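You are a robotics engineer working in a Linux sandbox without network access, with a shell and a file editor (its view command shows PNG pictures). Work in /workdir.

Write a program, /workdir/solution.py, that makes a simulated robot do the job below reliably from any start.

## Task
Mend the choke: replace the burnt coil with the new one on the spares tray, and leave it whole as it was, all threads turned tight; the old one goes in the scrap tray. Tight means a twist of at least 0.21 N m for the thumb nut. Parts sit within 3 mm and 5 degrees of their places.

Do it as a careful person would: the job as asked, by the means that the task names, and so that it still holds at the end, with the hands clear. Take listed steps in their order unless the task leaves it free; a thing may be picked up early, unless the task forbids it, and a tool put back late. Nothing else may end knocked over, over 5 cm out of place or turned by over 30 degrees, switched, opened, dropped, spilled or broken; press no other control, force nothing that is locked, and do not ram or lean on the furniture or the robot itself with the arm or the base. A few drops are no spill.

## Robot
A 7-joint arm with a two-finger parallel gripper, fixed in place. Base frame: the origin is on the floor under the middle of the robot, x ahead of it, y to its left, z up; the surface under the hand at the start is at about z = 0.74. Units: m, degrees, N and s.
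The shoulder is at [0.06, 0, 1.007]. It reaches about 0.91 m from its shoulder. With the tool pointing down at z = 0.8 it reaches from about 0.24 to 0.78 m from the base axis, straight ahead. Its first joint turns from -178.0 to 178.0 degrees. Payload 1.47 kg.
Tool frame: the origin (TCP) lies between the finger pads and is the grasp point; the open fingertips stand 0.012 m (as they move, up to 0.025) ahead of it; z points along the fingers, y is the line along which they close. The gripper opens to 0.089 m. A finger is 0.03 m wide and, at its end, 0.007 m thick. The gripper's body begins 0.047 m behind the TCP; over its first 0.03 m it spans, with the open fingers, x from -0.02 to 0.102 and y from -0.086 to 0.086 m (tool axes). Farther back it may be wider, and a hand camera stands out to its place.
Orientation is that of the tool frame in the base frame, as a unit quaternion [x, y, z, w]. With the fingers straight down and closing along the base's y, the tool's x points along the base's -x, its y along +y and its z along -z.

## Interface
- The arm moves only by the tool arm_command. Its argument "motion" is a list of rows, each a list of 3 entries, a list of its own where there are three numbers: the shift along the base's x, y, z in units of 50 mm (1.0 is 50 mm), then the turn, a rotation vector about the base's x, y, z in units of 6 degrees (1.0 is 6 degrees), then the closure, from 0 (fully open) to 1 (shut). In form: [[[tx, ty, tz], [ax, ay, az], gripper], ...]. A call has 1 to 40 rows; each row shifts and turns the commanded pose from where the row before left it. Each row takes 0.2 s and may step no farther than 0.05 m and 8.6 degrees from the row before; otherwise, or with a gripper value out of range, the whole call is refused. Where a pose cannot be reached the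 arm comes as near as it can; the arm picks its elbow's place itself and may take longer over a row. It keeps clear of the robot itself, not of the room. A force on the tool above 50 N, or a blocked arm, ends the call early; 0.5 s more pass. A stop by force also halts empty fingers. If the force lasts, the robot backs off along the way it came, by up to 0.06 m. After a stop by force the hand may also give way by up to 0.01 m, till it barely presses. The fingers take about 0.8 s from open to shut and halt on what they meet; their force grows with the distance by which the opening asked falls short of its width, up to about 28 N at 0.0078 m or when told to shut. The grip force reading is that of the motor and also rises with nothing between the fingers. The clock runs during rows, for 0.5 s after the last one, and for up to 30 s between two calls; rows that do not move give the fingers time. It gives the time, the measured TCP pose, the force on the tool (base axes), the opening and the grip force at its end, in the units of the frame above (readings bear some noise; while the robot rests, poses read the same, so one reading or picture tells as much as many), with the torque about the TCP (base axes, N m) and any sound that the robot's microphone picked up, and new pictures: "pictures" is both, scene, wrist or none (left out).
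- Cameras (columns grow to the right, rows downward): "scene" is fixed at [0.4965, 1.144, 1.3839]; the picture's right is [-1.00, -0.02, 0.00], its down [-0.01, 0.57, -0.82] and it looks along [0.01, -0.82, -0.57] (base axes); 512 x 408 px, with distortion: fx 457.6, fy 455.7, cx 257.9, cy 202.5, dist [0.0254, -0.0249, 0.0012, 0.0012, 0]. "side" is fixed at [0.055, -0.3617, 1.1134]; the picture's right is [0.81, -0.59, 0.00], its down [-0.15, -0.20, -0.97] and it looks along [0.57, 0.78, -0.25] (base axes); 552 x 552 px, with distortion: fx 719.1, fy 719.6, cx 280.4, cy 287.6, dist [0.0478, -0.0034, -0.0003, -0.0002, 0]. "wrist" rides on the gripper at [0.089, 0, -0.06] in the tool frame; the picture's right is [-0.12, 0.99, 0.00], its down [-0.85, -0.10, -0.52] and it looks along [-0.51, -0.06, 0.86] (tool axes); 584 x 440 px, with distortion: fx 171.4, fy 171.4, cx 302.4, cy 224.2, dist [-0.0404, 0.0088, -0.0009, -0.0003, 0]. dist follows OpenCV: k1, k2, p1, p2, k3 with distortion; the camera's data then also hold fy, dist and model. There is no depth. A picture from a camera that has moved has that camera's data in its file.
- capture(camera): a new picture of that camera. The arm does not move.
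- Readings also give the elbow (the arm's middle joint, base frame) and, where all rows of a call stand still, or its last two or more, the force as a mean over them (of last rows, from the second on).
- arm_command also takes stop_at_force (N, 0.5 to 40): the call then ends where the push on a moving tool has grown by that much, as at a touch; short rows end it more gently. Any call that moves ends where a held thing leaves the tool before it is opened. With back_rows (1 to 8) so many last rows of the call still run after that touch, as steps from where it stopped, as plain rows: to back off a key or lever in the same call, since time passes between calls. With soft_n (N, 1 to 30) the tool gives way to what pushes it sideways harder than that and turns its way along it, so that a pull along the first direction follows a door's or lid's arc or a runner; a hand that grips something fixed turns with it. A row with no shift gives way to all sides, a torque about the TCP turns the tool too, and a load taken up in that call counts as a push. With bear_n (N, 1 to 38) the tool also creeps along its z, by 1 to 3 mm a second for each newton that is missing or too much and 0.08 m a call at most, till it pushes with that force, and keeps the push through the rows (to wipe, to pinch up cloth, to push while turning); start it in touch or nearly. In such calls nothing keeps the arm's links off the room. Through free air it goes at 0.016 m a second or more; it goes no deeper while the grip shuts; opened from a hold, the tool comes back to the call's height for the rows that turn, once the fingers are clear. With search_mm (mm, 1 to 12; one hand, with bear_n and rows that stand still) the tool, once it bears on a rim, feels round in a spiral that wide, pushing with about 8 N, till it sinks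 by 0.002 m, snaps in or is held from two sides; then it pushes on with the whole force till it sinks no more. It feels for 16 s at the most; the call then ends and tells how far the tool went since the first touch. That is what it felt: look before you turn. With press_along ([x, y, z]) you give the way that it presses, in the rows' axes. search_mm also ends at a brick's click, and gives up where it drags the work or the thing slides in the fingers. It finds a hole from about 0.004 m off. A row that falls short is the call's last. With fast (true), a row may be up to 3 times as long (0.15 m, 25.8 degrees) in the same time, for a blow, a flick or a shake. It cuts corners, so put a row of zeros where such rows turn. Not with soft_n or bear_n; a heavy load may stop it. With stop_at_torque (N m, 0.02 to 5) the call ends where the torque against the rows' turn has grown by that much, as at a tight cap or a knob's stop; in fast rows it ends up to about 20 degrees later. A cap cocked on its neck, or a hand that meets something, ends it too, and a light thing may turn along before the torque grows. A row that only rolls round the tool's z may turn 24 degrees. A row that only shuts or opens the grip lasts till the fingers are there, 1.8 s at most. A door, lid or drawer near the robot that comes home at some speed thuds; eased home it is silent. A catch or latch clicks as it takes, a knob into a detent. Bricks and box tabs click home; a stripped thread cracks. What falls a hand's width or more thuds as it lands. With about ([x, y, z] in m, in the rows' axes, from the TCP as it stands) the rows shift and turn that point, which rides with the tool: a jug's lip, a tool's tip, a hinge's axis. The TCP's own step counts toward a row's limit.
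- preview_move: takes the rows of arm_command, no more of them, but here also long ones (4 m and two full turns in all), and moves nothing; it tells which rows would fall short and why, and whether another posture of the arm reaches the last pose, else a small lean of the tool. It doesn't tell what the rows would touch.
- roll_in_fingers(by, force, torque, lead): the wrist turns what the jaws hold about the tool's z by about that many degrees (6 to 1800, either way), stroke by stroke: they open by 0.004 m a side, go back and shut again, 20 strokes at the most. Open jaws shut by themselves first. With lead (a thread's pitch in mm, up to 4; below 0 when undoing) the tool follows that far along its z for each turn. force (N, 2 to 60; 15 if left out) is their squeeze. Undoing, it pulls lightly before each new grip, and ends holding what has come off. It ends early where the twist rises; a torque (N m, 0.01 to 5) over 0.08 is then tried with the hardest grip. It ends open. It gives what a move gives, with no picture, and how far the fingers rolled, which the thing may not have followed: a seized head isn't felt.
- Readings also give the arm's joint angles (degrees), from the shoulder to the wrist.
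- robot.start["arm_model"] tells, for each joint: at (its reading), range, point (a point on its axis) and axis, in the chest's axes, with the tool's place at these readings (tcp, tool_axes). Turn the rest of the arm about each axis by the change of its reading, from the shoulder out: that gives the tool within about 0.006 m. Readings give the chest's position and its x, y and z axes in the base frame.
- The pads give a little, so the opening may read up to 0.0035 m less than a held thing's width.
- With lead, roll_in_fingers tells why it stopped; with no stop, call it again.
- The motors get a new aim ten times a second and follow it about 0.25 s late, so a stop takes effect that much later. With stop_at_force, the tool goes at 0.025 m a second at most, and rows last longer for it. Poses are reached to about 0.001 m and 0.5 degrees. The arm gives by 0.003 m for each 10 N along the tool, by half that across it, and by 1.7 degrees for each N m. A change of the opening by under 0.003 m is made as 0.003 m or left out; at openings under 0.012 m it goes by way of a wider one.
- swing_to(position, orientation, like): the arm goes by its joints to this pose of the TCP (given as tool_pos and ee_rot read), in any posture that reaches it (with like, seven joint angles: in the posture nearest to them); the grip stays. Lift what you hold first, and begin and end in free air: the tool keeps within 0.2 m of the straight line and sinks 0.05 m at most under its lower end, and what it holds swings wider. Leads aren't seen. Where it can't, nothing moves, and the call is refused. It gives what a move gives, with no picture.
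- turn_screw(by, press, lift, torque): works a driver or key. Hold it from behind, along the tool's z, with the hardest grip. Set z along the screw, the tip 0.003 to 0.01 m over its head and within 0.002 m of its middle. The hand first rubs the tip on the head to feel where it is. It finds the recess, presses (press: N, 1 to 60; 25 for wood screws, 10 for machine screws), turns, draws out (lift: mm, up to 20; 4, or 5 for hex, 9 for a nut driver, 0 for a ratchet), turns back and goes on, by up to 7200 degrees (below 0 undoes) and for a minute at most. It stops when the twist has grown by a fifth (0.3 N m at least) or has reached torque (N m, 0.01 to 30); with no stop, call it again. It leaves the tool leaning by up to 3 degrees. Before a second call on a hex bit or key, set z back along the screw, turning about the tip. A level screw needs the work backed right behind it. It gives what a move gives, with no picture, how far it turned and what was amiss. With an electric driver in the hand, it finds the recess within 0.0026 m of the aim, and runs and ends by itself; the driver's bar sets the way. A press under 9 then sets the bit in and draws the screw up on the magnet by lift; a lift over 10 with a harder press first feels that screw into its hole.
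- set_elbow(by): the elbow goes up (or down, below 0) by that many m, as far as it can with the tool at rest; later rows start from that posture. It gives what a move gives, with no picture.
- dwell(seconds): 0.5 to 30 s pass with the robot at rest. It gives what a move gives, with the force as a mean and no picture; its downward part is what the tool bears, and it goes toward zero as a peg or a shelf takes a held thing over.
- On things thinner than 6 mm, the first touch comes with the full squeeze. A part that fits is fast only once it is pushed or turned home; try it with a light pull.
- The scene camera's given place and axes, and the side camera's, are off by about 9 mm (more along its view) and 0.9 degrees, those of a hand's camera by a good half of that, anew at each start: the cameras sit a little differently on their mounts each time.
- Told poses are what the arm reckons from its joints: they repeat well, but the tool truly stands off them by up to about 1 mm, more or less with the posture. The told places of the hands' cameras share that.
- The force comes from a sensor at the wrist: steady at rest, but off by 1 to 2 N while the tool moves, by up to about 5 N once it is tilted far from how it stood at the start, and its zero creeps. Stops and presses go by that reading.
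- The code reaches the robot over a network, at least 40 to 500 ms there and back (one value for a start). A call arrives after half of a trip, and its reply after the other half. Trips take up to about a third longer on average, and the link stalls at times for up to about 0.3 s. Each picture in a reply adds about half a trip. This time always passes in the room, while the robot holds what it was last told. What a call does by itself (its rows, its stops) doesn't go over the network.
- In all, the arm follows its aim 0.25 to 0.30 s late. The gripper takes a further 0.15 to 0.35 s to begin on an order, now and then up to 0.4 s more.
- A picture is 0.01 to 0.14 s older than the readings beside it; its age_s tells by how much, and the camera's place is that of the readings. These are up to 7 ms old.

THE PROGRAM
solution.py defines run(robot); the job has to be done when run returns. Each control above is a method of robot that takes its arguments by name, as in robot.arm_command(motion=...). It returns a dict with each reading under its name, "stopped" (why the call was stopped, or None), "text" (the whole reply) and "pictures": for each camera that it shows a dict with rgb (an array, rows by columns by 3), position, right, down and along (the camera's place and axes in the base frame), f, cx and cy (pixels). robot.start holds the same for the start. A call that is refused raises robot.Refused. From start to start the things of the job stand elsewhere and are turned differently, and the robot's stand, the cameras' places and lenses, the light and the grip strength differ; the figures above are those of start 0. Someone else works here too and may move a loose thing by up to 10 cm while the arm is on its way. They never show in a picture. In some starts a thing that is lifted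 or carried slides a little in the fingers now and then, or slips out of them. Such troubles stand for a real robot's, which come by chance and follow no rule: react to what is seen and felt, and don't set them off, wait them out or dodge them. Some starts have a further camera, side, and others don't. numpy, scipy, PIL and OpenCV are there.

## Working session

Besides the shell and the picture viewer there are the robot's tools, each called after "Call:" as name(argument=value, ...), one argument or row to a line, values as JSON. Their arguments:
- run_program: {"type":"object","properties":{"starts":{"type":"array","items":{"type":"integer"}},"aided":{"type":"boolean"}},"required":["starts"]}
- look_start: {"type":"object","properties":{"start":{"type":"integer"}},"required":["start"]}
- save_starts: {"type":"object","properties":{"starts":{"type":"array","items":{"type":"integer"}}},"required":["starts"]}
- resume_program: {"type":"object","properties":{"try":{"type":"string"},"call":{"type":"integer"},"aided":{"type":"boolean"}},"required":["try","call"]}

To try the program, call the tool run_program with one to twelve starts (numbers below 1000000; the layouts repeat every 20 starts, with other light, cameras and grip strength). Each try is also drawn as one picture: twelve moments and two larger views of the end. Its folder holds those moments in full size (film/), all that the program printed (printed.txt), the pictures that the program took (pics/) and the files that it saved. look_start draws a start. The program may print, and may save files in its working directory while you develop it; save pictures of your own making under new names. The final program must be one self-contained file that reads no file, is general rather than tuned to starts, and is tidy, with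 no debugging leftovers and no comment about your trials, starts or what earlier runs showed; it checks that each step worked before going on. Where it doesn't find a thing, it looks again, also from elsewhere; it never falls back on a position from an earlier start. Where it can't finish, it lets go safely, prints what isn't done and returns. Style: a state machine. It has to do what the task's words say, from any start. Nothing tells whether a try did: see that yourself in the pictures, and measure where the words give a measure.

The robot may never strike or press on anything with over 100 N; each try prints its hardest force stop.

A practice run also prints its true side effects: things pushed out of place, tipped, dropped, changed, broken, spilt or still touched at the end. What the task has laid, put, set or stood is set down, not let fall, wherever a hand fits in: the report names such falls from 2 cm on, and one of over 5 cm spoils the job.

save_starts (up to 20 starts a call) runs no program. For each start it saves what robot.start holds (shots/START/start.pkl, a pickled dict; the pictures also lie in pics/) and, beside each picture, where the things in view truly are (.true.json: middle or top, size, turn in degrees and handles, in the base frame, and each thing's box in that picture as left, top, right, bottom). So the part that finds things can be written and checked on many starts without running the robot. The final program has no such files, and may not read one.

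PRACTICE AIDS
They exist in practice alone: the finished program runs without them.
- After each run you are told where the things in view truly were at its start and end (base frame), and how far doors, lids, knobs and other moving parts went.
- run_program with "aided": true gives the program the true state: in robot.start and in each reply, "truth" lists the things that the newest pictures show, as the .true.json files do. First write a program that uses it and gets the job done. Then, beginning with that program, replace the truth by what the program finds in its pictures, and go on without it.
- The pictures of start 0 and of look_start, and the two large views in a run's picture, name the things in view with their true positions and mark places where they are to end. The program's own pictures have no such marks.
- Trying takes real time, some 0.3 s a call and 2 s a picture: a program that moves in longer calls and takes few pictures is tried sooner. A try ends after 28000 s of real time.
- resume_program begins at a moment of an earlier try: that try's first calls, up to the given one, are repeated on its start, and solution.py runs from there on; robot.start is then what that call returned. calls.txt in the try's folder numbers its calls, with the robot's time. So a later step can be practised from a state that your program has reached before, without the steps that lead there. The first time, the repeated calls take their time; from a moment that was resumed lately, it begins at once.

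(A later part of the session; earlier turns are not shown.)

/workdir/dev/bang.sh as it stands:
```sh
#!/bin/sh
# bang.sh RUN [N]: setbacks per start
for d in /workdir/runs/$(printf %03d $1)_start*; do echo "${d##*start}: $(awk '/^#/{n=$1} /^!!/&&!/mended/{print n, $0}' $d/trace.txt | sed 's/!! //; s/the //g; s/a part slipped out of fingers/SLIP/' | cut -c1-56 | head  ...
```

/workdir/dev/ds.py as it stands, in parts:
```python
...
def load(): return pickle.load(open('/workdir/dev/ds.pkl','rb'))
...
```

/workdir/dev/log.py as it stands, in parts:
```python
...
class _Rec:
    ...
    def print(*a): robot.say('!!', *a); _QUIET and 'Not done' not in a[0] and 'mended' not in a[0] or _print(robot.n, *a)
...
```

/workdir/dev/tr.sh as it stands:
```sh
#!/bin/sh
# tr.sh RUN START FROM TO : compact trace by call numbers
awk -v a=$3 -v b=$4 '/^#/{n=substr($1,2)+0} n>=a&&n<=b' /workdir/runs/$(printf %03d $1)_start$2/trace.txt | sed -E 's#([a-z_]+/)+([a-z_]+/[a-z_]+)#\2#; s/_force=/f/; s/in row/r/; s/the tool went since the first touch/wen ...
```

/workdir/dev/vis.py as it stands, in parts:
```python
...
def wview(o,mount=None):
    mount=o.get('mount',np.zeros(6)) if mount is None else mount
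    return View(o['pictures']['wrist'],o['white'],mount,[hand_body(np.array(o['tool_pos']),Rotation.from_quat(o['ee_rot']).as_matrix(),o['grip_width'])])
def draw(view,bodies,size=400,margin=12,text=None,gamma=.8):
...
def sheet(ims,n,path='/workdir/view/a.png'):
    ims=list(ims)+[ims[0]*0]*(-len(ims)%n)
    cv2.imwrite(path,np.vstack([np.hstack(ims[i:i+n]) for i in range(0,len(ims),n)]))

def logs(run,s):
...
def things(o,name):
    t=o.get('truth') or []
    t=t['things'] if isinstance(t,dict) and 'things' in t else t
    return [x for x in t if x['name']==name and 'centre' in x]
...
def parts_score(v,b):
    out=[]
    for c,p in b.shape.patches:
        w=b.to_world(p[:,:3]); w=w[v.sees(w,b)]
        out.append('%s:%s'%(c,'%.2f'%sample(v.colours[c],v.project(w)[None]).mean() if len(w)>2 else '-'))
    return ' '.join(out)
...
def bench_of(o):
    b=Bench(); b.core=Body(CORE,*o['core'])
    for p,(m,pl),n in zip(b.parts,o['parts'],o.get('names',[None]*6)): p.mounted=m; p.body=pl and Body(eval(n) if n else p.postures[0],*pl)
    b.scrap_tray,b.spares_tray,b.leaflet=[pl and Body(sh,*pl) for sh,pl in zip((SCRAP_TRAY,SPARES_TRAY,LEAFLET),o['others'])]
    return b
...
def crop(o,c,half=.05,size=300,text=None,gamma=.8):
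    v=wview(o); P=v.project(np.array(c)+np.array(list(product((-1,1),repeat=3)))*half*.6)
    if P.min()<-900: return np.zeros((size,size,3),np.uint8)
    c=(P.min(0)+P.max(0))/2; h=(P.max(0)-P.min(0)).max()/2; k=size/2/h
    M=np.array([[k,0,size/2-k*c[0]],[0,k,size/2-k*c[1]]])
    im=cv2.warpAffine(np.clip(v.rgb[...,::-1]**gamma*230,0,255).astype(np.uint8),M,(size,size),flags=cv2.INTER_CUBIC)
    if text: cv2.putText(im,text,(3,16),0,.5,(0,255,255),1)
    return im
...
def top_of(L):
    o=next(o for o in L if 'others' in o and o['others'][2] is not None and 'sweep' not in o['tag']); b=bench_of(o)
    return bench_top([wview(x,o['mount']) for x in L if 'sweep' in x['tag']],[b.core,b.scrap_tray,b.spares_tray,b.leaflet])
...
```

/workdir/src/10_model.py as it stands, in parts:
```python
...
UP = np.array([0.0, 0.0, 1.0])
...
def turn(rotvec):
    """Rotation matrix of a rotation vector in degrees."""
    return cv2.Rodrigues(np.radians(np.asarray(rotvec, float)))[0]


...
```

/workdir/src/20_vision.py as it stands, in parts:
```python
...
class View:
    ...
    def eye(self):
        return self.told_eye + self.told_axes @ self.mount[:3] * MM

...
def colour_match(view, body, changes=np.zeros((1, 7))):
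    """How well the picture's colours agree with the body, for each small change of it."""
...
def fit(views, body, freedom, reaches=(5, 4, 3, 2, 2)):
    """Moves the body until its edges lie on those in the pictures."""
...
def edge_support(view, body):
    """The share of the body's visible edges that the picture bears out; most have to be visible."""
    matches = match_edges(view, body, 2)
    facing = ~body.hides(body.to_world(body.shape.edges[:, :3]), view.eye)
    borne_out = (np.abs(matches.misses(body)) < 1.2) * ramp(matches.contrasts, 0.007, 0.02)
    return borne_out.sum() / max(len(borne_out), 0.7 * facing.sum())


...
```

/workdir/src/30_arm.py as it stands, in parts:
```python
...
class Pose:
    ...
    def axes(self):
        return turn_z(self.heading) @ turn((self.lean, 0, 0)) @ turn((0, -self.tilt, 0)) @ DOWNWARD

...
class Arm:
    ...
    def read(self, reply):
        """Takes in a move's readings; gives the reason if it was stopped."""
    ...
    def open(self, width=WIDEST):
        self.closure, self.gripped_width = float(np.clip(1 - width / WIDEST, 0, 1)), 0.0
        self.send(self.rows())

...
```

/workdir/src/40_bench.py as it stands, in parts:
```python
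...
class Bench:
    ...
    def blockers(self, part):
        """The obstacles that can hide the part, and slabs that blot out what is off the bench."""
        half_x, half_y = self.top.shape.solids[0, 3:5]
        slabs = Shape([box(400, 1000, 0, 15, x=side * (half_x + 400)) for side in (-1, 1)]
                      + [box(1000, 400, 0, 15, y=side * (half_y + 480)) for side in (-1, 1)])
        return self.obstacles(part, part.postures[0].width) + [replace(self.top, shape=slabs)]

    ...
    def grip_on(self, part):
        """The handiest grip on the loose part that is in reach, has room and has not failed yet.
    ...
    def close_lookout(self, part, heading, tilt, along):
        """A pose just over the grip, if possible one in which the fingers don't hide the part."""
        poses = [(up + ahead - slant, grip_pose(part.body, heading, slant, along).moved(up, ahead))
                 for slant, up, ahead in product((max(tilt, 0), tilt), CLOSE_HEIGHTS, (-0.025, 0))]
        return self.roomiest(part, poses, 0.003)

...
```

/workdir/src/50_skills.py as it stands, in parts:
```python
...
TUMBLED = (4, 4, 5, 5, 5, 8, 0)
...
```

Call:
run_program(
  starts=[100,101,102,103,104,105,106,107,108,109,110,111],
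  aided=true,
)

```text
start 100: the program ran to its end; ended at 991 s after 459 calls; force stops 0; side effects: none; picture: runs/030_start100/film.png
truly, at the start (base frame, m): choke core middle [0.608, 0.352, 0.799], turned -33.0 degrees; coil middle [0.577, 0.372, 0.797], turned -33.0 degrees; coil middle [0.493, 0.652, 0.77], turned 68.0 degrees; yoke bar middle [0.608, 0.352, 0.836], turned -33.0 degrees; thumb nut middle [0.577, 0.372, 0.854], turned -33.0 degrees; thumb nut middle [0.639, 0.332, 0.854], turned -33.0 degrees; burnt coil middle [0.639, 0.331, 0.797], turned -33.0 degrees; scrap tray top [0.566, 0.101, 0.744], turned -90.0 degrees
truly, at the end (base frame, m): choke core middle [0.608, 0.352, 0.799], turned -33.0 degrees; coil middle [0.577, 0.372, 0.797], turned -33.0 degrees; coil middle [0.639, 0.332, 0.797], turned 57.0 degrees; yoke bar middle [0.609, 0.352, 0.836], turned 147.0 degrees; thumb nut middle [0.577, 0.372, 0.854], turned 129.0 degrees; thumb nut middle [0.639, 0.332, 0.854], turned 128.0 degrees; burnt coil middle [0.569, 0.1, 0.769], turned -1.0 degrees; scrap tray top [0.566, 0.101, 0.744], turned -90.0 degrees; scrap tray middle [0.566, 0.101, 0.753], turned -90.0 degrees; leaflet middle [0.91, 0.314, 0.873], turned -106.0 degrees
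459 The choke is mended.

start 101: the program ran to its end; ended at 1000 s after 443 calls; force stops 0; side effects: none; picture: runs/030_start101/film.png
truly, at the start (base frame, m): choke core middle [0.453, 0.541, 0.793], turned -156.0 degrees; coil middle [0.417, 0.762, 0.763], turned 136.0 degrees; coil middle [0.419, 0.526, 0.791], turned -156.0 degrees; yoke bar middle [0.454, 0.541, 0.83], turned -156.0 degrees; thumb nut middle [0.488, 0.557, 0.848], turned -156.0 degrees; thumb nut middle [0.419, 0.526, 0.848], turned -156.0 degrees; burnt coil middle [0.488, 0.557, 0.791], turned -156.0 degrees; scrap tray top [0.359, 0.345, 0.737], turned -165.0 degrees; scrap tray middle [0.359, 0.345, 0.747], turned -165.0 degrees; leaflet middle [0.675, 0.299, 0.87], turned -98.0 degrees
truly, at the end (base frame, m): choke core middle [0.454, 0.541, 0.793], turned -156.0 degrees; coil middle [0.488, 0.556, 0.79], turned 114.0 degrees; coil middle [0.419, 0.526, 0.79], turned -156.0 degrees; yoke bar middle [0.454, 0.54, 0.83], turned -156.0 degrees; thumb nut middle [0.488, 0.557, 0.848], turned -121.0 degrees; thumb nut middle [0.419, 0.526, 0.848], turned -121.0 degrees; burnt coil middle [0.36, 0.347, 0.763], turned -166.0 degrees; scrap tray top [0.359, 0.345, 0.737], turned -165.0 degrees; leaflet middle [0.675, 0.299, 0.87], turned -98.0 degrees; scrap tray middle [0.359, 0.345, 0.747], turned -165.0 degrees; spares tray middle [0.414, 0.778, 0.738], turned -90.0 degrees
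443 The choke is mended.

start 102: the program ran to its end; ended at 611 s after 343 calls; force stops 0; side effects: none; picture: runs/030_start102/film.png
truly, at the start (base frame, m): choke core middle [0.466, 0.372, 0.801], turned -139.0 degrees; coil middle [0.58, 0.636, 0.774], turned 76.0 degrees; coil middle [0.44, 0.35, 0.799], turned -139.0 degrees; yoke bar middle [0.466, 0.372, 0.834], turned -139.0 degrees; thumb nut middle [0.491, 0.395, 0.85], turned -139.0 degrees; thumb nut middle [0.44, 0.35, 0.85], turned -139.0 degrees; burnt coil middle [0.491, 0.395, 0.799], turned -139.0 degrees; scrap tray top [0.569, -0.006, 0.751], turned -86.0 degrees
truly, at the end (base frame, m): choke core middle [0.466, 0.373, 0.801], turned -139.0 degrees; coil middle [0.491, 0.395, 0.798], turned 41.0 degrees; coil middle [0.44, 0.35, 0.798], turned -139.0 degrees; yoke bar middle [0.446, 0.514, 0.755], turned -128.0 degrees; thumb nut middle [0.594, 0.322, 0.754], turned -19.0 degrees; thumb nut middle [0.526, 0.233, 0.754], turned 8.0 degrees; burnt coil middle [0.571, -0.005, 0.774], turned -176.0 degrees; scrap tray top [0.569, -0.006, 0.751], turned -86.0 degrees; spares tray middle [0.591, 0.655, 0.752], turned -85.0 degrees; leaflet middle [0.786, 0.259, 0.883], turned -91.0 degrees
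343 Not done: FIT_YOKE, FIT_NUTS, INSPECT

start 103: the program ran to its end; ended at 948 s after 489 calls; force stops 0; side effects: none; picture: runs/030_start103/film.png
truly, at the start (base frame, m): choke core middle [0.657, -0.032, 0.796], turned -111.0 degrees; coil middle [0.67, 0.0, 0.794], turned -111.0 degrees; coil middle [0.872, 0.109, 0.769], turned -133.0 degrees; yoke bar middle [0.657, -0.032, 0.83], turned -111.0 degrees; thumb nut middle [0.67, 0.0, 0.846], turned -111.0 degrees; thumb nut middle [0.645, -0.063, 0.846], turned -111.0 degrees; burnt coil middle [0.645, -0.064, 0.794], turned -111.0 degrees; scrap tray top [0.35, -0.37, 0.746], turned -131.0 degrees
truly, at the end (base frame, m): choke core middle [0.657, -0.032, 0.796], turned -111.0 degrees; coil middle [0.669, 0.0, 0.794], turned -111.0 degrees; coil middle [0.646, -0.063, 0.794], turned -111.0 degrees; yoke bar middle [0.657, -0.031, 0.83], turned -111.0 degrees; thumb nut middle [0.669, 0.0, 0.846], turned -132.0 degrees; thumb nut middle [0.645, -0.063, 0.846], turned -169.0 degrees; burnt coil middle [0.351, -0.37, 0.769], turned 139.0 degrees; scrap tray top [0.35, -0.37, 0.746], turned -130.0 degrees; leaflet middle [0.706, -0.282, 0.875], turned -133.0 degrees; spares tray middle [0.876, 0.087, 0.747], turned -155.0 degrees
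489 The choke is mended.

start 104: the program ran to its end; ended at 928 s after 450 calls; force stops 0; side effects: none; picture: runs/030_start104/film.png
truly, at the start (base frame, m): choke core middle [0.435, 0.394, 0.8], turned -95.0 degrees; coil middle [0.439, 0.43, 0.798], turned -95.0 degrees; coil middle [0.46, 0.634, 0.772], turned -61.0 degrees; yoke bar middle [0.435, 0.394, 0.836], turned -95.0 degrees; thumb nut middle [0.439, 0.429, 0.852], turned -95.0 degrees; thumb nut middle [0.432, 0.359, 0.852], turned -95.0 degrees; burnt coil middle [0.432, 0.358, 0.798], turned -95.0 degrees; scrap tray top [0.413, 0.074, 0.747], turned -101.0 degrees
truly, at the end (base frame, m): choke core middle [0.435, 0.394, 0.8], turned -95.0 degrees; coil middle [0.439, 0.429, 0.798], turned -95.0 degrees; coil middle [0.47, 0.579, 0.777], turned -81.0 degrees; yoke bar middle [0.316, 0.415, 0.752], turned -83.0 degrees; thumb nut middle [0.536, 0.234, 0.751], turned 47.0 degrees; thumb nut middle [0.315, 0.514, 0.751], turned 79.0 degrees; burnt coil middle [0.414, 0.075, 0.771], turned 169.0 degrees; scrap tray top [0.413, 0.074, 0.747], turned -101.0 degrees; spares tray middle [0.472, 0.629, 0.749], turned -81.0 degrees; leaflet middle [0.729, 0.314, 0.886], turned -84.0 degrees
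450 Not done: FIT_NEW_COIL, FIT_YOKE, FIT_NUTS, INSPECT

start 105: the program ran to its end; ended at 2773 s after 1111 calls; force stops 0; side effects: none; picture: runs/030_start105/film.png
truly, at the start (base frame, m): choke core middle [0.497, 0.228, 0.791], turned -105.0 degrees; coil middle [0.507, 0.262, 0.789], turned -105.0 degrees; coil middle [0.526, 0.626, 0.763], turned 44.0 degrees; yoke bar middle [0.497, 0.228, 0.827], turned -105.0 degrees; thumb nut middle [0.507, 0.262, 0.843], turned -105.0 degrees; thumb nut middle [0.488, 0.193, 0.843], turned -105.0 degrees; burnt coil middle [0.488, 0.193, 0.789], turned -105.0 degrees; scrap tray top [0.574, 0.039, 0.739], turned -87.0 degrees; scrap tray middle [0.574, 0.039, 0.749], turned -87.0 degrees
truly, at the end (base frame, m): choke core middle [0.491, 0.234, 0.791], turned -111.0 degrees; coil middle [0.504, 0.267, 0.789], turned -111.0 degrees; coil middle [0.478, 0.201, 0.789], turned 69.0 degrees; yoke bar middle [0.491, 0.233, 0.827], turned -110.0 degrees; thumb nut middle [0.503, 0.267, 0.843], turned -50.0 degrees; thumb nut middle [0.8, 0.551, 0.748], turned -170.0 degrees; burnt coil middle [0.574, 0.04, 0.763], turned -176.0 degrees; scrap tray top [0.574, 0.039, 0.739], turned -87.0 degrees; scrap tray middle [0.574, 0.039, 0.749], turned -87.0 degrees
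1111 Not done: FIT_NUTS, INSPECT

start 106: the program ran to its end; ended at 1040 s after 507 calls; force stops 0; side effects: none; picture: runs/030_start106/film.png
truly, at the start (base frame, m): choke core middle [0.723, 0.028, 0.798], turned 171.0 degrees; coil middle [0.758, 0.023, 0.796], turned 171.0 degrees; coil middle [0.866, 0.178, 0.769], turned -130.0 degrees; yoke bar middle [0.723, 0.028, 0.833], turned 171.0 degrees; thumb nut middle [0.758, 0.023, 0.85], turned 171.0 degrees; thumb nut middle [0.688, 0.034, 0.85], turned 171.0 degrees; burnt coil middle [0.688, 0.034, 0.796], turned 171.0 degrees; scrap tray top [0.448, -0.239, 0.745], turned -149.0 degrees
truly, at the end (base frame, m): choke core middle [0.723, 0.028, 0.798], turned 171.0 degrees; coil middle [0.758, 0.023, 0.795], turned 171.0 degrees; coil middle [0.688, 0.033, 0.795], turned 171.0 degrees; yoke bar middle [0.723, 0.028, 0.833], turned 172.0 degrees; thumb nut middle [0.758, 0.023, 0.85], turned -88.0 degrees; thumb nut middle [0.688, 0.034, 0.85], turned -98.0 degrees; burnt coil middle [0.448, -0.238, 0.77], turned 120.0 degrees; scrap tray top [0.448, -0.239, 0.745], turned -149.0 degrees; leaflet middle [0.812, -0.303, 0.881], turned -124.0 degrees; spares tray middle [0.859, 0.171, 0.746], turned -89.0 degrees; scrap tray middle [0.448, -0.239, 0.756], turned -149.0 degrees
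507 The choke is mended.

start 107: the program ran to its end; ended at 1093 s after 500 calls; force stops 0; side effects: none; picture: runs/030_start107/film.png
truly, at the start (base frame, m): choke core middle [0.335, -0.414, 0.791], turned -126.0 degrees; coil middle [0.687, -0.376, 0.761], turned 126.0 degrees; coil middle [0.313, -0.445, 0.789], turned -126.0 degrees; yoke bar middle [0.335, -0.414, 0.829], turned -126.0 degrees; thumb nut middle [0.357, -0.384, 0.846], turned -126.0 degrees; thumb nut middle [0.313, -0.445, 0.846], turned -126.0 degrees; burnt coil middle [0.357, -0.384, 0.789], turned -126.0 degrees; scrap tray top [0.067, -0.435, 0.735], turned 170.0 degrees; leaflet middle [0.362, -0.626, 0.866], turned -169.0 degrees
truly, at the end (base frame, m): choke core middle [0.335, -0.414, 0.791], turned -126.0 degrees; coil middle [0.357, -0.384, 0.789], turned 54.0 degrees; coil middle [0.313, -0.445, 0.789], turned -126.0 degrees; yoke bar middle [0.335, -0.415, 0.829], turned -125.0 degrees; thumb nut middle [0.356, -0.384, 0.846], turned -100.0 degrees; thumb nut middle [0.313, -0.445, 0.846], turned -51.0 degrees; burnt coil middle [0.066, -0.435, 0.761], turned -101.0 degrees; scrap tray top [0.067, -0.435, 0.735], turned 170.0 degrees; leaflet middle [0.362, -0.626, 0.866], turned -169.0 degrees; scrap tray middle [0.067, -0.435, 0.744], turned 170.0 degrees
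500 The choke is mended.

start 108: the program ran to its end; ended at 1053 s after 511 calls; force stops 0; side effects: none; picture: runs/030_start108/film.png
truly, at the start (base frame, m): choke core middle [0.521, 0.445, 0.796], turned -145.0 degrees; coil middle [0.552, 0.466, 0.794], turned -145.0 degrees; coil middle [0.488, 0.613, 0.766], turned -77.0 degrees; yoke bar middle [0.521, 0.445, 0.834], turned -145.0 degrees; thumb nut middle [0.552, 0.466, 0.852], turned -145.0 degrees; thumb nut middle [0.49, 0.423, 0.852], turned -145.0 degrees; burnt coil middle [0.49, 0.423, 0.794], turned -145.0 degrees; scrap tray top [0.561, -0.035, 0.74], turned -84.0 degrees; spares tray middle [0.476, 0.604, 0.741], turned -100.0 degrees; leaflet middle [0.775, 0.437, 0.859], turned -90.0 degrees
truly, at the end (base frame, m): choke core middle [0.521, 0.444, 0.796], turned -145.0 degrees; coil middle [0.552, 0.466, 0.794], turned -145.0 degrees; coil middle [0.489, 0.423, 0.794], turned -55.0 degrees; yoke bar middle [0.521, 0.445, 0.834], turned -145.0 degrees; thumb nut middle [0.552, 0.466, 0.852], turned 34.0 degrees; thumb nut middle [0.49, 0.423, 0.852], turned 34.0 degrees; burnt coil middle [0.562, -0.036, 0.766], turned -173.0 degrees; scrap tray top [0.561, -0.035, 0.74], turned -84.0 degrees; leaflet middle [0.775, 0.437, 0.859], turned -90.0 degrees; spares tray middle [0.476, 0.604, 0.741], turned -99.0 degrees
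511 The choke is mended.

start 109: the program ran to its end; ended at 1193 s after 518 calls; force stops 0; side effects: none; picture: runs/030_start109/film.png
truly, at the start (base frame, m): choke core middle [0.297, 0.47, 0.798], turned -54.0 degrees; coil middle [0.275, 0.5, 0.796], turned -54.0 degrees; coil middle [-0.01, 0.653, 0.768], turned 118.0 degrees; yoke bar middle [0.297, 0.47, 0.834], turned -54.0 degrees; thumb nut middle [0.275, 0.5, 0.852], turned -54.0 degrees; thumb nut middle [0.318, 0.441, 0.852], turned -54.0 degrees; burnt coil middle [0.318, 0.44, 0.796], turned -54.0 degrees; scrap tray top [0.49, 0.248, 0.744], turned -36.0 degrees; scrap tray middle [0.49, 0.248, 0.754], turned -36.0 degrees; leaflet middle [0.502, 0.663, 0.863], turned -39.0 degrees
truly, at the end (base frame, m): choke core middle [0.293, 0.467, 0.798], turned -54.0 degrees; coil middle [0.272, 0.497, 0.795], turned -54.0 degrees; coil middle [0.315, 0.438, 0.795], turned 36.0 degrees; yoke bar middle [0.294, 0.467, 0.834], turned -54.0 degrees; thumb nut middle [0.272, 0.497, 0.852], turned -61.0 degrees; thumb nut middle [0.315, 0.438, 0.852], turned -55.0 degrees; burnt coil middle [0.49, 0.245, 0.769], turned -127.0 degrees; scrap tray top [0.49, 0.248, 0.744], turned -36.0 degrees; leaflet middle [0.502, 0.663, 0.863], turned -39.0 degrees; scrap tray middle [0.49, 0.248, 0.754], turned -36.0 degrees
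517 The choke is mended.

start 110: the program ran to its end; ended at 962 s after 484 calls; force stops 0; side effects: none; picture: runs/030_start110/film.png
truly, at the start (base frame, m): choke core middle [0.518, 0.36, 0.797], turned -63.0 degrees; coil middle [0.501, 0.392, 0.795], turned -63.0 degrees; coil middle [0.576, 0.583, 0.768], turned -164.0 degrees; yoke bar middle [0.518, 0.36, 0.833], turned -63.0 degrees; thumb nut middle [0.501, 0.391, 0.849], turned -63.0 degrees; thumb nut middle [0.534, 0.328, 0.849], turned -63.0 degrees; burnt coil middle [0.534, 0.328, 0.795], turned -63.0 degrees; scrap tray top [0.491, 0.017, 0.744], turned -80.0 degrees; spares tray middle [0.589, 0.572, 0.745], turned -87.0 degrees
truly, at the end (base frame, m): choke core middle [0.517, 0.359, 0.797], turned -63.0 degrees; coil middle [0.501, 0.391, 0.795], turned -63.0 degrees; coil middle [0.533, 0.328, 0.795], turned -63.0 degrees; yoke bar middle [0.517, 0.36, 0.833], turned -62.0 degrees; thumb nut middle [0.501, 0.391, 0.849], turned -119.0 degrees; thumb nut middle [0.533, 0.328, 0.849], turned 121.0 degrees; burnt coil middle [0.493, 0.021, 0.768], turned -170.0 degrees; scrap tray top [0.491, 0.017, 0.744], turned -80.0 degrees; leaflet middle [0.773, 0.319, 0.863], turned -86.0 degrees; spares tray middle [0.589, 0.573, 0.745], turned -87.0 degrees; scrap tray middle [0.491, 0.017, 0.754], turned -80.0 degrees
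484 The choke is mended.

start 111: the program ran to its end; ended at 1102 s after 552 calls; force stops 0; side effects: none; picture: runs/030_start111/film.png
truly, at the start (base frame, m): choke core middle [0.574, 0.325, 0.79], turned -91.0 degrees; coil middle [0.574, 0.358, 0.788], turned -91.0 degrees; coil middle [0.486, 0.514, 0.764], turned -151.0 degrees; yoke bar middle [0.574, 0.325, 0.822], turned -91.0 degrees; thumb nut middle [0.574, 0.358, 0.837], turned -91.0 degrees; thumb nut middle [0.573, 0.293, 0.837], turned -91.0 degrees; burnt coil middle [0.573, 0.293, 0.788], turned -91.0 degrees; scrap tray top [0.412, 0.169, 0.742], turned -10.0 degrees; scrap tray middle [0.412, 0.169, 0.753], turned -10.0 degrees
truly, at the end (base frame, m): choke core middle [0.574, 0.325, 0.79], turned -91.0 degrees; coil middle [0.575, 0.358, 0.788], turned -91.0 degrees; coil middle [0.573, 0.293, 0.788], turned -91.0 degrees; yoke bar middle [0.574, 0.325, 0.822], turned -92.0 degrees; thumb nut middle [0.575, 0.358, 0.837], turned 142.0 degrees; thumb nut middle [0.573, 0.293, 0.837], turned 143.0 degrees; burnt coil middle [0.396, 0.171, 0.764], turned 169.0 degrees; scrap tray top [0.412, 0.169, 0.742], turned -10.0 degrees; scrap tray middle [0.412, 0.169, 0.753], turned -10.0 degrees; spares tray middle [0.486, 0.514, 0.743], turned -89.0 degrees; leaflet middle [0.803, 0.263, 0.867], turned -84.0 degrees
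552 The choke is mended.
```

```bash
cd /workdir/dev; ./bang.sh 30 9; ./tr.sh 30 102 262 276 175
```

```text
100: 
101: 
102: #162 REMOVE_NUTS: SLIP|#278 FIT_YOKE: hand did not get to its place|#287 FIT_YOKE: hand did not get to its place|#296 FIT_YOKE: hand did not get to its place|#305 FIT_YOKE: hand did not get to its place|#314 FIT_YOKE: hand did not get to its place|#323 FIT_YOKE: hand did not get to its place|#332 FIT_YOKE: hand did not get to its place|#341 FIT_YOKE: hand did not get to its place|
103: 
104: #234 FIT_NEW_COIL: SLIP|#267 FIT_NEW_COIL: new coil is not to be made out|#297 FIT_NEW_COIL: new coil is not to be made out|#328 FIT_NEW_COIL: new coil is not to be made out|#358 FIT_NEW_COIL: new coil is not to be made out|#388 FIT_NEW_COIL: new coil is not to be made out|#418 FIT_NEW_COIL: new coil is not to be made out|#448 FIT_NEW_COIL: new coil is not to be made out|#450 Not done: FIT_NEW_COIL, FIT_YOKE, FIT_NUTS, INSPECT|
105: #164 REMOVE_NUTS: SLIP|#311 FIT_NUTS: SLIP|#363 FIT_NUTS: SLIP|#575 FIT_NUTS: SLIP|#659 FIT_NUTS: thumb nut is not to be found|#745 FIT_NUTS: thumb nut is not to be found|#825 FIT_NUTS: thumb nut is not to be found|#965 FIT_NUTS: thumb nut is not to be found|#1109 FIT_NUTS: thumb nut is not to be found|
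106: 
107: #407 FIT_NUTS: fingers did not shut squarely on thumb nu|
108: #193 SCRAP_BURNT_COIL: SLIP|#300 FIT_YOKE: SLIP|
109: #221 FIT_NEW_COIL: SLIP|#240 FIT_NEW_COIL: SLIP|
110: #376 FIT_NUTS: SLIP|#394 FIT_NUTS: SLIP|
111: #184 REMOVE_YOKE: SLIP|#254 FIT_NEW_COIL: SLIP|
#262 t518.5 release/move 4  p[.4916,.395,.8682] h41.4 t.1,.1 j29 F[-.5,.1,-.8] M.03 w.0576 g0 
#263 t519.6 travel/follow 3  p[.4902,.3939,.9119] h41.8 t.3,-.0 j27 F[-.5,.2,-.6] M.01 w.0576 g0 
#264 t521.0 feel_top/open 1  p[.4902,.394,.9118] h41.8 t.1,.0 j27 F[-.6,.1,-.7] M.01 w.0396 g0 
#265 t522.2 tare/rest 3  p[.4902,.394,.9118] h41.8 t.1,.0 j27 F[-.6,.1,-.7] M.01 w.0396 g0 
#266 t526.0 feel_top/ease 16 f4.0 p[.49,.3942,.851] h41.9 t.1,.0 j29 F[-.5,.2,-.6] M.02 w.0396 g0 
#267 t528.5 feel_top/ease 11 f3.0 p[.4901,.3947,.846] h41.8 t.1,.0 j30 F[-.9,.6,-.4] M.02 w.0396 g0 r 10: FORCE
#268 t529.7 ease/rest 3  p[.4902,.3945,.846] h41.8 t.1,.0 j30 F[-.5,.5,-.2] M.01 w.0396 g0 
#269 t530.5 feel_top/ease 1  p[.4903,.3946,.846] h41.8 t.1,.0 j30 F[-.4,.4,-.7] M.01 w.0396 g0 
#270 t531.9 feel_top/ease 5 f3.0 p[.4894,.3946,.8459] h41.8 t.1,.0 j30 F[-.4,.5,.3] M.01 w.0396 g0 r 4: FORCE
#271 t533.1 ease/rest 3  p[.4893,.3946,.8459] h41.8 t.1,.0 j30 F[-.5,.1,-.2] M.02 w.0396 g0 
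#272 t537.2 travel/follow 18  p[.4994,.3336,.912] h131.7 t.0,.1 j-60 F[-.5,.8,-.6] M.02 w.0396 g0 
#273 PICTURE 27 look_over/look
    locate CHOKE r.02 [.4661 .3724 .7473] yaw 41.7 sc .965 moved [.5 .6 . ] col .77 edge .86 .1s
#274 t539.3 travel/follow 7  p[.493,.4234,.9133] h138.1 t-.1,.3 j-60 F[-.5,.2,-.6] M.01 w.0396 g0 
#275 PICTURE 28 look_over/look
    locate YOKE[0] r.02 [.4455 .5128 .7473] yaw 52.0 sc .951 moved [-.2 -1.   . ] col 1.00 edge .96 .1s
#276 t540.7 travel/follow 17  p[.4921,.4244,.913] h135.0 t-.1,.3 j-56 F[-.5,.2,-.5] M.02 w.0396 g0 
```

```bash
cd /workdir/dev && ./tr.sh 30 102 277 287 150; cat > t20.py <<'EOF'
from vis import *
L=logs(30,102); o=[o for o in L if o['n']==275][0]; b=bench_of(o)
g=b.grip_on(b.yoke); print(g,b.close_lookout(b.yoke,*g)); print(o['joint angles'])
for o in L[-22:-14]: print(o['n'],o['joint angles'])
EOF
python3 t20.py; grep -n '' ../runs/030_start102/calls.txt | sed -n 276,278p | cut -c1-400
```

```text
#277 t541.8 sight_closely/open 1  p[.4921,.4244,.9131] h135.0 t-.1,.3 j-56 F[-.5,.3,-.4] M.02 w.0468 g0 
#278 t542.8 approach/move 26 f6 p[.4902,.4259,.9098] h131.7 t-.1,.3 j-53 F[-.5,.3,-.5] M.02 w.0468 g0 
!! FIT_YOKE: the hand did not get to its place
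#279 t544.0 recover/open 1  p[.4902,.4258,.9098] h131.7 t.4,.4 j-53 F[-.4,.4,-.7] M.02 w.0568 g0 
#280 t545.0 travel/follow 2  p[.4902,.4257,.9118] h131.7 t.4,.4 j-53 F[-.4,.4,-1.0] M.01 w.0568 g0 
#281 t546.6 travel/follow 5  p[.4995,.3349,.913] h131.8 t-.1,.0 j-56 F[-.7,.5,-.8] M.03 w.0568 g0 
#282 PICTURE 29 look_over/look
    locate CHOKE r.02 [.4657 .3722 .7473] yaw 41.8 sc .965 moved [-.4 -.2  . ] col .77 edge .87 .1s
#283 t548.6 travel/follow 6  p[.4915,.423,.9132] h138.1 t-.3,-.0 j-60 F[-.3,-.1,-1.1] M.01 w.0568 g0 
#284 PICTURE 30 look_over/look
    locate YOKE[0] r.02 [.4456 .5127 .7473] yaw 52.0 sc .948 moved [ .2 -.1  . ] col 1.00 edge .93 .1s
#285 t549.9 travel/follow 17  p[.4908,.4237,.9123] h136.4 t-.3,-.0 j-59 F[-.7,.4,-.8] M.01 w.0568 g0 
#286 t551.1 sight_closely/open 1  p[.4908,.4237,.9125] h136.4 t-.3,-.0 j-59 F[-.6,.2,-.8] M.01 w.0468 g0 
#287 t552.1 approach/move 26 f6 p[.4901,.4249,.9103] h132.5 t-.3,-.0 j-55 F[-.6,.3,-.5] M.01 w.0468 g0 
!! FIT_YOKE: the hand did not get to its place
(np.float64(51.95170205463679), 0, 0) Pose(position=array([0.4303, 0.4942, 0.825 ]), heading=np.float64(51.95170205463679), tilt=0, lean=np.float64(-0.0))
[175.2, -69.6, -88.7, 82.4, -70.1, 93.6, -59.5]
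217 [45.7, 50.2, 6.5, 56.6, -3.3, 58.6, -7.1]
221 [33.8, 56.4, 21.3, 66.2, 3.2, 29.8, -37.1]
237 [93.0, -25.0, -60.6, 138.1, -25.9, 57.3, 65.8]
239 [158.6, -48.8, -100.7, 99.1, -49.6, 75.8, -63.7]
241 [91.6, -24.8, -59.1, 138.5, -25.5, 57.4, 65.6]
245 [107.2, -10.8, -80.7, 140.0, -16.1, 43.0, 54.3]
273 [157.2, -55.5, -95.0, 98.6, -56.3, 80.9, -60.2]
275 [175.2, -69.6, -88.7, 82.4, -70.1, 93.6, -59.5]
276:276 540.7 s arm_command
277:277 541.8 s arm_command
278:278 542.8 s arm_command
```

```bash
cd /workdir/dev && cat > t21.py <<'EOF'
import pickle,glob,numpy as np,sys
for r in sys.argv[1:]:
  for d in sorted(glob.glob(f'/workdir/runs/{int(r):03d}_start*')):
    L=pickle.load(open(d+'/log.pkl','rb')); J=np.array([o['joint angles'] for o in L])
    print(d.split('start')[-1],'start',J[0,:6].round().astype(int).tolist(),'J1 %d..%d J2 %d..%d J3 %d..%d J5 %d..%d J6 %d..%d'%tuple(x for i in (0,1,2,4,5) for x in (J[:,i].min(),J[:,i].max())),'swings',open(d+'/trace.txt').read().count('/swing'))
EOF
python3 t21.py 30 23; python3 - <<'EOF'
import pickle
L=pickle.load(open('/workdir/runs/030_start102/log.pkl','rb'))
for o in L[:29]: print(o['n'],[round(x,2) for x in o['tool_pos']],[round(x) for x in o['joint angles']])
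EOF
```

```text
100 start [64, -8, 0, 101, 0, 86] J1 5..63 J2 -22..54 J3 -21..31 J5 -21..17 J6 39..86 swings 0
101 start [64, -26, -29, 120, -13, 84] J1 23..77 J2 -26..57 J3 -30..24 J5 -16..25 J6 19..83 swings 3
102 start [50, -1, 2, 106, 0, 75] J1 -3..175 J2 -69..56 J3 -100..28 J5 -70..13 J6 29..93 swings 0
103 start [78, -46, -44, 124, -30, 92] J1 -51..77 J2 -46..61 J3 -49..29 J5 -30..33 J6 34..92 swings 3
104 start [87, -5, 0, 113, 0, 71] J1 2..86 J2 -27..59 J3 -13..34 J5 -36..6 J6 39..81 swings 0
105 start [81, -57, -46, 119, -38, 104] J1 -138..81 J2 -61..70 J3 -53..156 J5 -39..62 J6 39..104 swings 6
106 start [68, -17, -34, 115, -9, 80] J1 -15..67 J2 -23..62 J3 -45..31 J5 -16..37 J6 34..86 swings 3
107 start [-33, -12, -10, 109, -2, 82] J1 -79..24 J2 -32..57 J3 -90..12 J5 -37..58 J6 32..82 swings 0
108 start [44, 2, 2, 100, 0, 77] J1 -10..65 J2 -23..54 J3 -28..32 J5 -21..21 J6 38..82 swings 0
109 start [44, 2, 2, 96, 0, 82] J1 17..75 J2 -24..41 J3 -6..36 J5 -19..18 J6 38..82 swings 1
110 start [50, 1, 2, 101, 0, 78] J1 -108..49 J2 -57..59 J3 -10..141 J5 -51..64 J6 39..77 swings 0
111 start [84, -37, -56, 110, -30, 92] J1 -10..84 J2 -36..47 J3 -56..41 J5 -29..23 J6 39..92 swings 0
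40 start [88, -35, -69, 110, -33, 85] J1 30..87 J2 -35..55 J3 -69..0 J5 -32..33 J6 39..84 swings 0
41 start [65, 5, 1, 98, 0, 78] J1 22..77 J2 -22..58 J3 -23..20 J5 -14..19 J6 19..84 swings 3
42 start [82, -43, -47, 113, -30, 98] J1 9..94 J2 -42..58 J3 -86..31 J5 -30..61 J6 38..98 swings 1
43 start [-35, -30, 16, 126, 8, 83] J1 -34..18 J2 -29..61 J3 -27..32 J5 -11..16 J6 33..83 swings 3
44 start [33, -4, 0, 101, 0, 84] J1 4..48 J2 -27..55 J3 -5..44 J5 -29..18 J6 40..83 swings 0
45 start [32, 1, 5, 107, 0, 71] J1 -9..59 J2 -23..50 J3 -25..29 J5 -12..15 J6 39..71 swings 0
46 start [65, -16, -32, 121, -9, 73] J1 -10..75 J2 -23..62 J3 -108..30 J5 -16..38 J6 34..86 swings 3
47 start [-77, 3, -1, 93, 0, 84] J1 -77..39 J2 -31..57 J3 -95..6 J5 -30..35 J6 32..83 swings 0
48 start [85, 3, 1, 99, 0, 78] J1 24..103 J2 -22..59 J3 -63..10 J5 -7..37 J6 39..83 swings 0
49 start [45, -3, 1, 99, 0, 85] J1 19..81 J2 -24..40 J3 -18..37 J5 -20..19 J6 39..84 swings 0
50 start [-112, -49, 75, 106, 47, 91] J1 -120..3 J2 -71..-14 J3 39..146 J5 14..56 J6 40..91 swings 0
51 start [74, -2, 1, 99, 0, 83] J1 -2..74 J2 -21..48 J3 -16..27 J5 -20..10 J6 39..82 swings 0
0 [0.35, 0.37, 1.04] [50, -1, 2, 106, 0, 75, -128]
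2 [0.54, 0.07, 1.08] [8, -21, -1, 132, 0, 40, 0]
4 [0.41, 0.33, 1.08] [28, -22, 14, 131, 8, 40, -5]
6 [0.24, 0.44, 1.08] [44, -23, 21, 131, 14, 41, -10]
9 [0.5, 0.34, 0.91] [36, 20, 1, 101, 0, 59, -93]
11 [0.42, 0.32, 0.98] [41, 1, 1, 113, 0, 65, -60]
13 [0.5, 0.43, 0.91] [38, 31, 7, 84, -4, 66, -131]
15 [0.46, 0.31, 0.92] [41, 10, -4, 114, 1, 56, -52]
17 [0.51, 0.36, 0.92] [44, 23, -6, 96, 2, 62, -50]
19 [0.43, 0.43, 0.91] [60, 22, -13, 98, 6, 61, 48]
21 [0.47, 0.41, 0.91] [69, 26, -28, 94, 14, 63, 128]
33 [0.5, 0.34, 0.91] [36, 19, 2, 102, -1, 60, -93]
102 [0.48, 0.21, 0.91] [26, 4, 0, 122, 0, 54, 0]
104 [0.5, 0.33, 0.91] [28, 18, 11, 103, -4, 59, -91]
167 [0.5, 0.33, 0.91] [20, 19, 20, 102, -8, 59, -89]
187 [0.49, 0.48, 0.91] [30, 40, 29, 73, -19, 71, -84]
189 [0.52, -0.0, 0.91] [-3, 1, 2, 125, 0, 54, -5]
191 [0.5, 0.33, 0.91] [16, 20, 25, 102, -10, 60, -88]
211 [0.52, -0.01, 0.91] [4, 2, -5, 124, 0, 54, -5]
213 [0.52, -0.01, 0.91] [4, 2, -5, 124, 0, 54, -5]
215 [0.5, 0.34, 0.91] [21, 20, 19, 102, -7, 60, -89]
217 [0.54, 0.57, 0.91] [46, 50, 6, 57, -3, 59, -7]
221 [0.57, 0.6, 0.86] [34, 56, 21, 66, 3, 30, -37]
237 [0.4, 0.19, 0.91] [93, -25, -61, 138, -26, 57, 66]
239 [0.5, 0.34, 0.91] [159, -49, -101, 99, -50, 76, -64]
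241 [0.4, 0.19, 0.91] [92, -25, -59, 138, -26, 57, 66]
245 [0.42, 0.18, 0.85] [107, -11, -81, 140, -16, 43, 54]
273 [0.5, 0.33, 0.91] [157, -56, -95, 99, -56, 81, -60]
275 [0.49, 0.42, 0.91] [175, -70, -89, 82, -70, 94, -60]
```

```bash
cd /workdir/dev && cat > t22.py <<'EOF'
from vis import *
L=pickle.load(open('/workdir/runs/030_start102/log.pkl','rb')); M=L[0]['arm_model']
J=M['joints'] if 'joints' in M else None
print(list(M.keys()),[j['range'] for j in J])
def fk(q):
    p=np.array(M['tcp']); R=np.eye(3)
    for j,a in list(zip(J,q))[::-1]:
        T=turn(np.array(j['axis'])*(a-j['at'])); p=T@(p-j['point'])+j['point']; R=T@R
    return p+(0,0,1.007),R
if __name__=='__main__':
  for a,b in (([157,-56,-95,99,-56,81,-60],[36,20,1,101,0,59,-93]),([93,-25,-61,138,-26,57,66],[30,-14,0,138,0,48,52]),([175,-70,-89,82,-70,94,-60],[45,30,0,84,0,66,-93])):
    P=np.array([np.r_[fk(q)[0],np.degrees(np.arccos(fk(q)[1][2,2]))] for q in np.linspace(a,b,5)]); print(P.round(2).tolist())
EOF
python3 t22.py; python3 ev.py 30 104 225 268 20; ./tr.sh 30 105 305 316 140;  python3 ev.py 30 105 311 660 40
```

```text
[104] #226 G0 r.02 460,634,748 y29 .88/.91 | #230 G0 r.015 460,634,748 y29 .88/.98 | #233 shut 457,632,805 h29 t15 w51 | !! a part slipped out of fingers | #235 release 447,537,862 h32 t15 w60 | #241 G1 r.3 470,586,746 y-60 1.00/.73 | #243 G1 r.02 470,585,746 y-58 1.00/.83 | #247 near-NONE | #249 G1 r.02 469,585,746 y-58 1.00/.81 | #253 near-NONE | #255 G1 r.02 469,585,746 y-58 1.00/.83 | #259 near-NONE | #261 G1 r.02 470,585,746 y-58 1.00/.84 | #265 near-NONE | #267 G1 r.02 469,585,746 y-58 1.00/.81 | !!new coil is not to be made out
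#305 t601.9 sight_closely/open 1  p[.4975,.3904,.9001] h41.7 t.0,.0 j1 F[.3,.8,.2] M.0 w.0507 g0 
#306 t606.2 approach/move 18 f6 p[.4974,.3908,.8138] h41.7 t.0,.0 j1 F[.4,.8,.4] M.01 w.0507 g0 
#307 PICTURE 32 sight_closely/look
    locate NUT[0] r.015 [.5167 .4062 .7347] yaw -.0 sc 1.011 moved [ .4 -.9  . ] col 1.00 edge 1.00 .6s
#308 t610.1 approach/move 12 f6 p[.5169,.4063,.7637] h41.7 t.0,.0 j1 F[.5,.5,.4] M.0 w.0507 g0 
#309 t611.5 tare/rest 3  p[.5166,.4061,.7638] h41.7 t.0,.0 j1 F[.5,.6,.4] M.0 w.0507 g0 
#310 t612.9 shut/open 1  p[.5166,.4061,.7638] h41.7 t.0,.0 j1 F[.5,.6,.4] M.0 w.0276 g21 
#311 t615.1 travel/follow 11  p[.5098,.3265,.8715] h60.8 t.2,-.4 j-23 F[.1,.4,-.2] M.0 w.0 g16 r 8: the held thing left the tool
!! FIT_NUTS: a part slipped out of the fingers
#312 t616.6 release/open 1  p[.5099,.326,.8713] h60.7 t.2,-.4 j-23 F[.4,.8,.4] M.0 w.0369 g0 
#313 t618.3 release/move 5  p[.5102,.3265,.9114] h60.7 t.2,-.4 j-24 F[.7,.7,.4] M.0 w.0369 g0 
#314 t619.4 travel/follow 2  p[.5102,.3264,.9109] h60.7 t.2,-.4 j-24 F[.6,.6,.4] M.0 w.0369 g0 
#315 t622.7 travel/follow 13  p[.449,.2393,.9006] h-14.5 t.1,-.2 j46 F[.5,.8,.1] M.0 w.0369 g0 
#316 PICTURE 33 look_over/look
    locate CHOKE r.02 [.4972 .227  .7347] yaw -104.4 sc 1.012 moved [-.  -.2  . ] col .80 edge .77 .1s
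[105] !! a part slipped out of fingers | #312 release 510,326,871 h61 t0 w37 | #318 N0 r.3 490,380,732 y-2 1.00/1.00 | #320 N0 r.02 490,380,732 y-2 1.00/1.00 | #324 N2 r.015 490,380,735 y-0 .99/.88 | #328 N2 r.015 490,379,735 y-0 .99/.90 | #331 shut 493,382,765 h45 t-15 w28 | #342 release 502,432,759 h45 t62 w37 | #347 N0 r.3 496,431,735 y-3 1.00/.93 | #349 N0 r.02 496,431,735 y-3 1.00/1.00 | #353 N0 r.02 496,430,735 y-3 1.00/.97 | #357 N0 r.015 497,430,735 y-0 1.00/1.00 | #362 shut 497,430,763 h42 t-0 w28 | !! a part slipped out of fingers | #364 release 502,311,885 h66 t-0 w37 | #375 N0 r.3 499,349,734 y1 1.00/.99 | #377 N0 r.02 499,349,734 y1 1.00/1.00 | #381 N0 r.015 500,348,735 y-0 1.00/.94 | #386 shut 500,348,763 h38 t0 w27 | #402 shut 506,262,866 h-180 t-0 w27 | #407 shut 507,262,866 h-180 t0 w28 | #412 shut 506,262,866 h-180 t0 w28 | #417 shut 506,262,866 h-180 t0 w27 | #422 shut 506,262,866 h-180 t0 w28 | #427 shut 506,262,866 h-180 t0 w28 | #432 shut 506,262,865 h-180 t0 w27 | #437 shut 507,262,866 h-180 t0 w28 | #442 shut 506,262,866 h-180 t0 w28 | #467 release 506,262,865 h-73 t0 w37 | #473 feel_top 506,262,876 h76 t0 F[0.2,0.5,1.3] | #476 feel_top 506,262,876 h76 t0 F[0.4,0.4,0.9] | #499 N1 r.07 512,203,766 y175 .84/.67 | #501 N1 r.07 528,256,768 y-16 .71/.84 | #507 N1 r.07 514,245,839 y-102 .71/.70 | #509 N1 r.07 549,217,817 y65 .94/.76 | #513 N1 r.07 512,194,767 y-12 .71/.73 | #515 N1 r.07 521,238,767 y-27 .70/.81 | #521 N1 r.07 508,176,766 y123 .97/.73 | #523 N1 r.07 522,240,765 y-19 .67/.71 | #527 N1 r.07 521,236,770 y-22 .71/.84Traceback (most recent call last):
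  File "/workdir/dev/t22.py", line 4, in <module>
    print(list(M.keys()),[j['range'] for j in J])
                                              ^
TypeError: 'NoneType' object is not iterable
```

```bash
cd /workdir/dev && python3 - <<'EOF'
import pickle
L=pickle.load(open('/workdir/runs/030_start102/log.pkl','rb')); print(str(L[0]['arm_model'])[:700])
EOF
cat > t20.py <<'EOF'
from vis import *
L=logs(30,105); last=None
for o in L:
    if 90<o['n']<700 and 'parts' in o:
        bel=[p[1] and (np.round(p[1][0][:2]*100).astype(int)*10).tolist() for p in o['parts'][:2]]
        tr=[(np.round(np.array(t['centre'])*100).astype(int)*10).tolist()+[t['tilt']] for t in things(o,'thumb nut')]
        if tr!=last and len(tr)==2: print(o['n'],bel,tr); last=tr
ims=[]
L=logs(30,104); top=top_of(L)
for o in L:
    if o['n'] in (243,247):
        b=bench_of(o); b.top=top; v=wview(o); p=b.spare; v.blockers+=b.blockers(p); print([(t['centre'],t['yaw'],t['tilt']) for t in things(o,'coil')],b.height)
        t=fit([v],p.body,TUMBLED); print(t.position,t.axes[:,2],colour_match(v,t),edge_support(v,t),parts_score(v,t)); ims+=[crop(o,t.position+.03*UP,.07,300),draw(v,t,300)]
sheet(ims,4)
EOF
python3 t20.py; python3 ev.py 30 105 160 200 12
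```

```text
{'at': [50.46, -1.05, 1.71, 105.93, 0.04, 75.04, -127.75], 'range': [[-175.0, 175.0], [-116.0, 118.0], [-175.0, 175.0], [-3.0, 181.0], [-175.0, 175.0], [-95.0, 178.0], [-175.0, 175.0]], 'point': [[0.06, 0.0, 0.0], [0.06, 0.0, 0.0], [0.0566, -0.0041, 0.293], [0.0888, 0.0373, 0.2939], [0.304, 0.3145, 0.2809], [0.304, 0.3145, 0.2809], [0.3507, 0.3746, 0.184]], 'axis': [[0.0, 0.0, 1.0], [-0.7712, 0.6366, 0.0], [-0.0117, -0.0141, 0.9998], [-0.7899, 0.6133, -0.0005], [0.5928, 0.7633, -0.2568], [-0.7898, 0.6134, 0.0001], [0.0009, 0.0012, -1.0]], 'slides': [False, False, False, False, False, False, False], 'tcp': [0.3508, 0.3748, 0.0342], 'tool_axes': [[-1.0, 0.0016, -0.0008], [0.0016, 1.0, 0.0012],
104 [[520, 410], None] [[520, 410, 740, 0], [490, 190, 840, 0]]
169 [[520, 410], [560, 210]] [[520, 410, 740, 0], [800, 550, 750, 90]]
347 [[520, 450], [560, 210]] [[500, 430, 740, 0], [800, 550, 750, 90]]
373 [[500, 310], [560, 210]] [[500, 350, 740, 0], [800, 550, 750, 90]]
479 [[510, 260], [560, 210]] [[510, 260, 840, 0], [800, 550, 750, 90]]
587 [[510, 260], [500, 180]] [[500, 270, 840, 0], [800, 550, 750, 90]]
[([0.439, 0.429, 0.798], -95.0, 2), ([0.47, 0.579, 0.777], -81.0, 82)] 0.7438990576517621
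[0.4506 0.539  0.7427] [-0.0241 -0.0449  0.9987] [0.2971] 0.26186663 white:0.00 yellow:0.33 not white:1.00 border:0.40 border:0.26
[([0.439, 0.429, 0.798], -95.0, 2), ([0.47, 0.579, 0.777], -81.0, 82)] 0.7438990576517621
[0.4674 0.5789 0.7459] [0.0568 0.032  0.9979] [0.3516] 0.6982952 yellow:0.50 copper:0.61 copper:0.00 border:0.92
[105] #161 shut 488,192,873 h-126 t-0 w28 | !! a part slipped out of fingers | #165 release 558,207,874 h144 t0 w37 | #174 shut 497,227,846 h76 t-0 w26 | #184 release 658,268,763 h72 t-0 w36 | #187 Y0 r.02 658,268,735 y72 .97/.81 | #196 shut 488,193,818 h75 t0 w51
```

View /workdir/view/a.png

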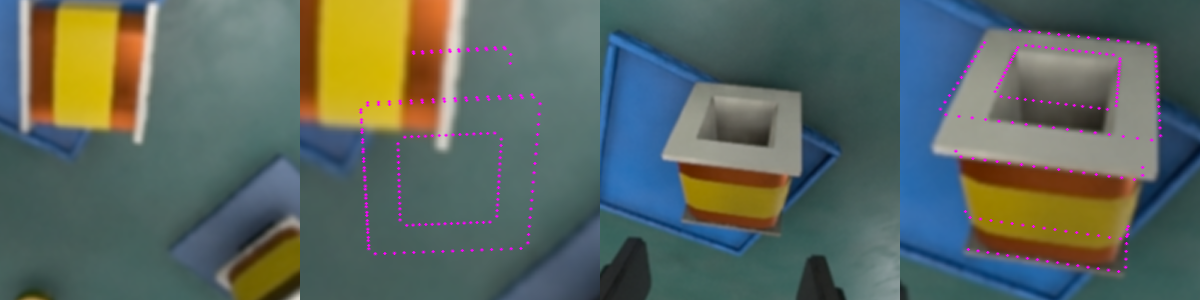

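```bash
cd /workdir/dev && cat > t22.py <<'EOF'
from vis import *
L=pickle.load(open('/workdir/runs/030_start102/log.pkl','rb')); M=L[0]['arm_model']
def fk(q):
    p=np.array(M['tcp']); R=np.eye(3)
    for i in range(6,-1,-1):
        T=turn(np.array(M['axis'][i])*(q[i]-M['at'][i])); p=T@(p-M['point'][i])+M['point'][i]; R=T@R
    return p+(0,0,1.007),R
if __name__=='__main__':
  for a,b in (([157,-56,-95,99,-56,81,-60],[36,20,1,101,0,59,-93]),([93,-25,-61,138,-26,57,66],[30,-14,0,138,0,48,52]),([175,-70,-89,82,-70,94,-60],[45,30,0,84,0,66,-93]),([-108,-40,141,99,30,60,0],[36,20,1,101,0,59,0])):
    P=np.array([np.r_[fk(q)[0],np.degrees(np.arccos(fk(q)[1][2,2]))] for q in np.linspace(a,b,5)]); print(P.round(2).tolist())
EOF
python3 t22.py; grep -h '/swing' ../runs/0{28,29,30}_start*/trace.txt | wc -l; python3 - <<'EOF'
import pickle,glob,numpy as np
n=0;out=[]
for d in sorted(glob.glob('/workdir/runs/0[23][0-9]_start*')):
    try: L=pickle.load(open(d+'/log.pkl','rb'))
    except Exception: continue
    J=np.array([o['joint angles'] for o in L]); n+=1
    if np.abs(J[:,0]).max()>135: out.append(f"{d[-11:]}:{J[np.abs(J[:,0]).argmax(),0]:.0f}")
print(n,out)
EOF
```

```text
[[0.5, 0.33, 0.91, 0.85], [0.52, 0.27, 1.13, 19.34], [0.48, 0.29, 1.19, 26.72], [0.49, 0.34, 1.09, 19.5], [0.51, 0.34, 0.91, 0.39]]
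[[0.4, 0.19, 0.91, 0.66], [0.41, 0.19, 0.94, 4.71], [0.41, 0.2, 0.95, 7.19], [0.42, 0.2, 0.95, 8.22], [0.42, 0.21, 0.94, 8.09]]
[[0.5, 0.42, 0.91, 0.52], [0.53, 0.3, 1.22, 25.86], [0.43, 0.33, 1.33, 36.62], [0.43, 0.43, 1.19, 26.79], [0.49, 0.43, 0.92, 0.08]]
[[0.48, 0.35, 0.79, 7.79], [0.48, 0.4, 1.02, 15.12], [0.48, 0.37, 1.14, 24.5], [0.51, 0.35, 1.07, 18.97], [0.51, 0.34, 0.91, 0.41]]
384
90 ['/021_start3:-162', '022_start13:176', '028_start53:-135', '30_start102:175', '30_start105:-138']
```

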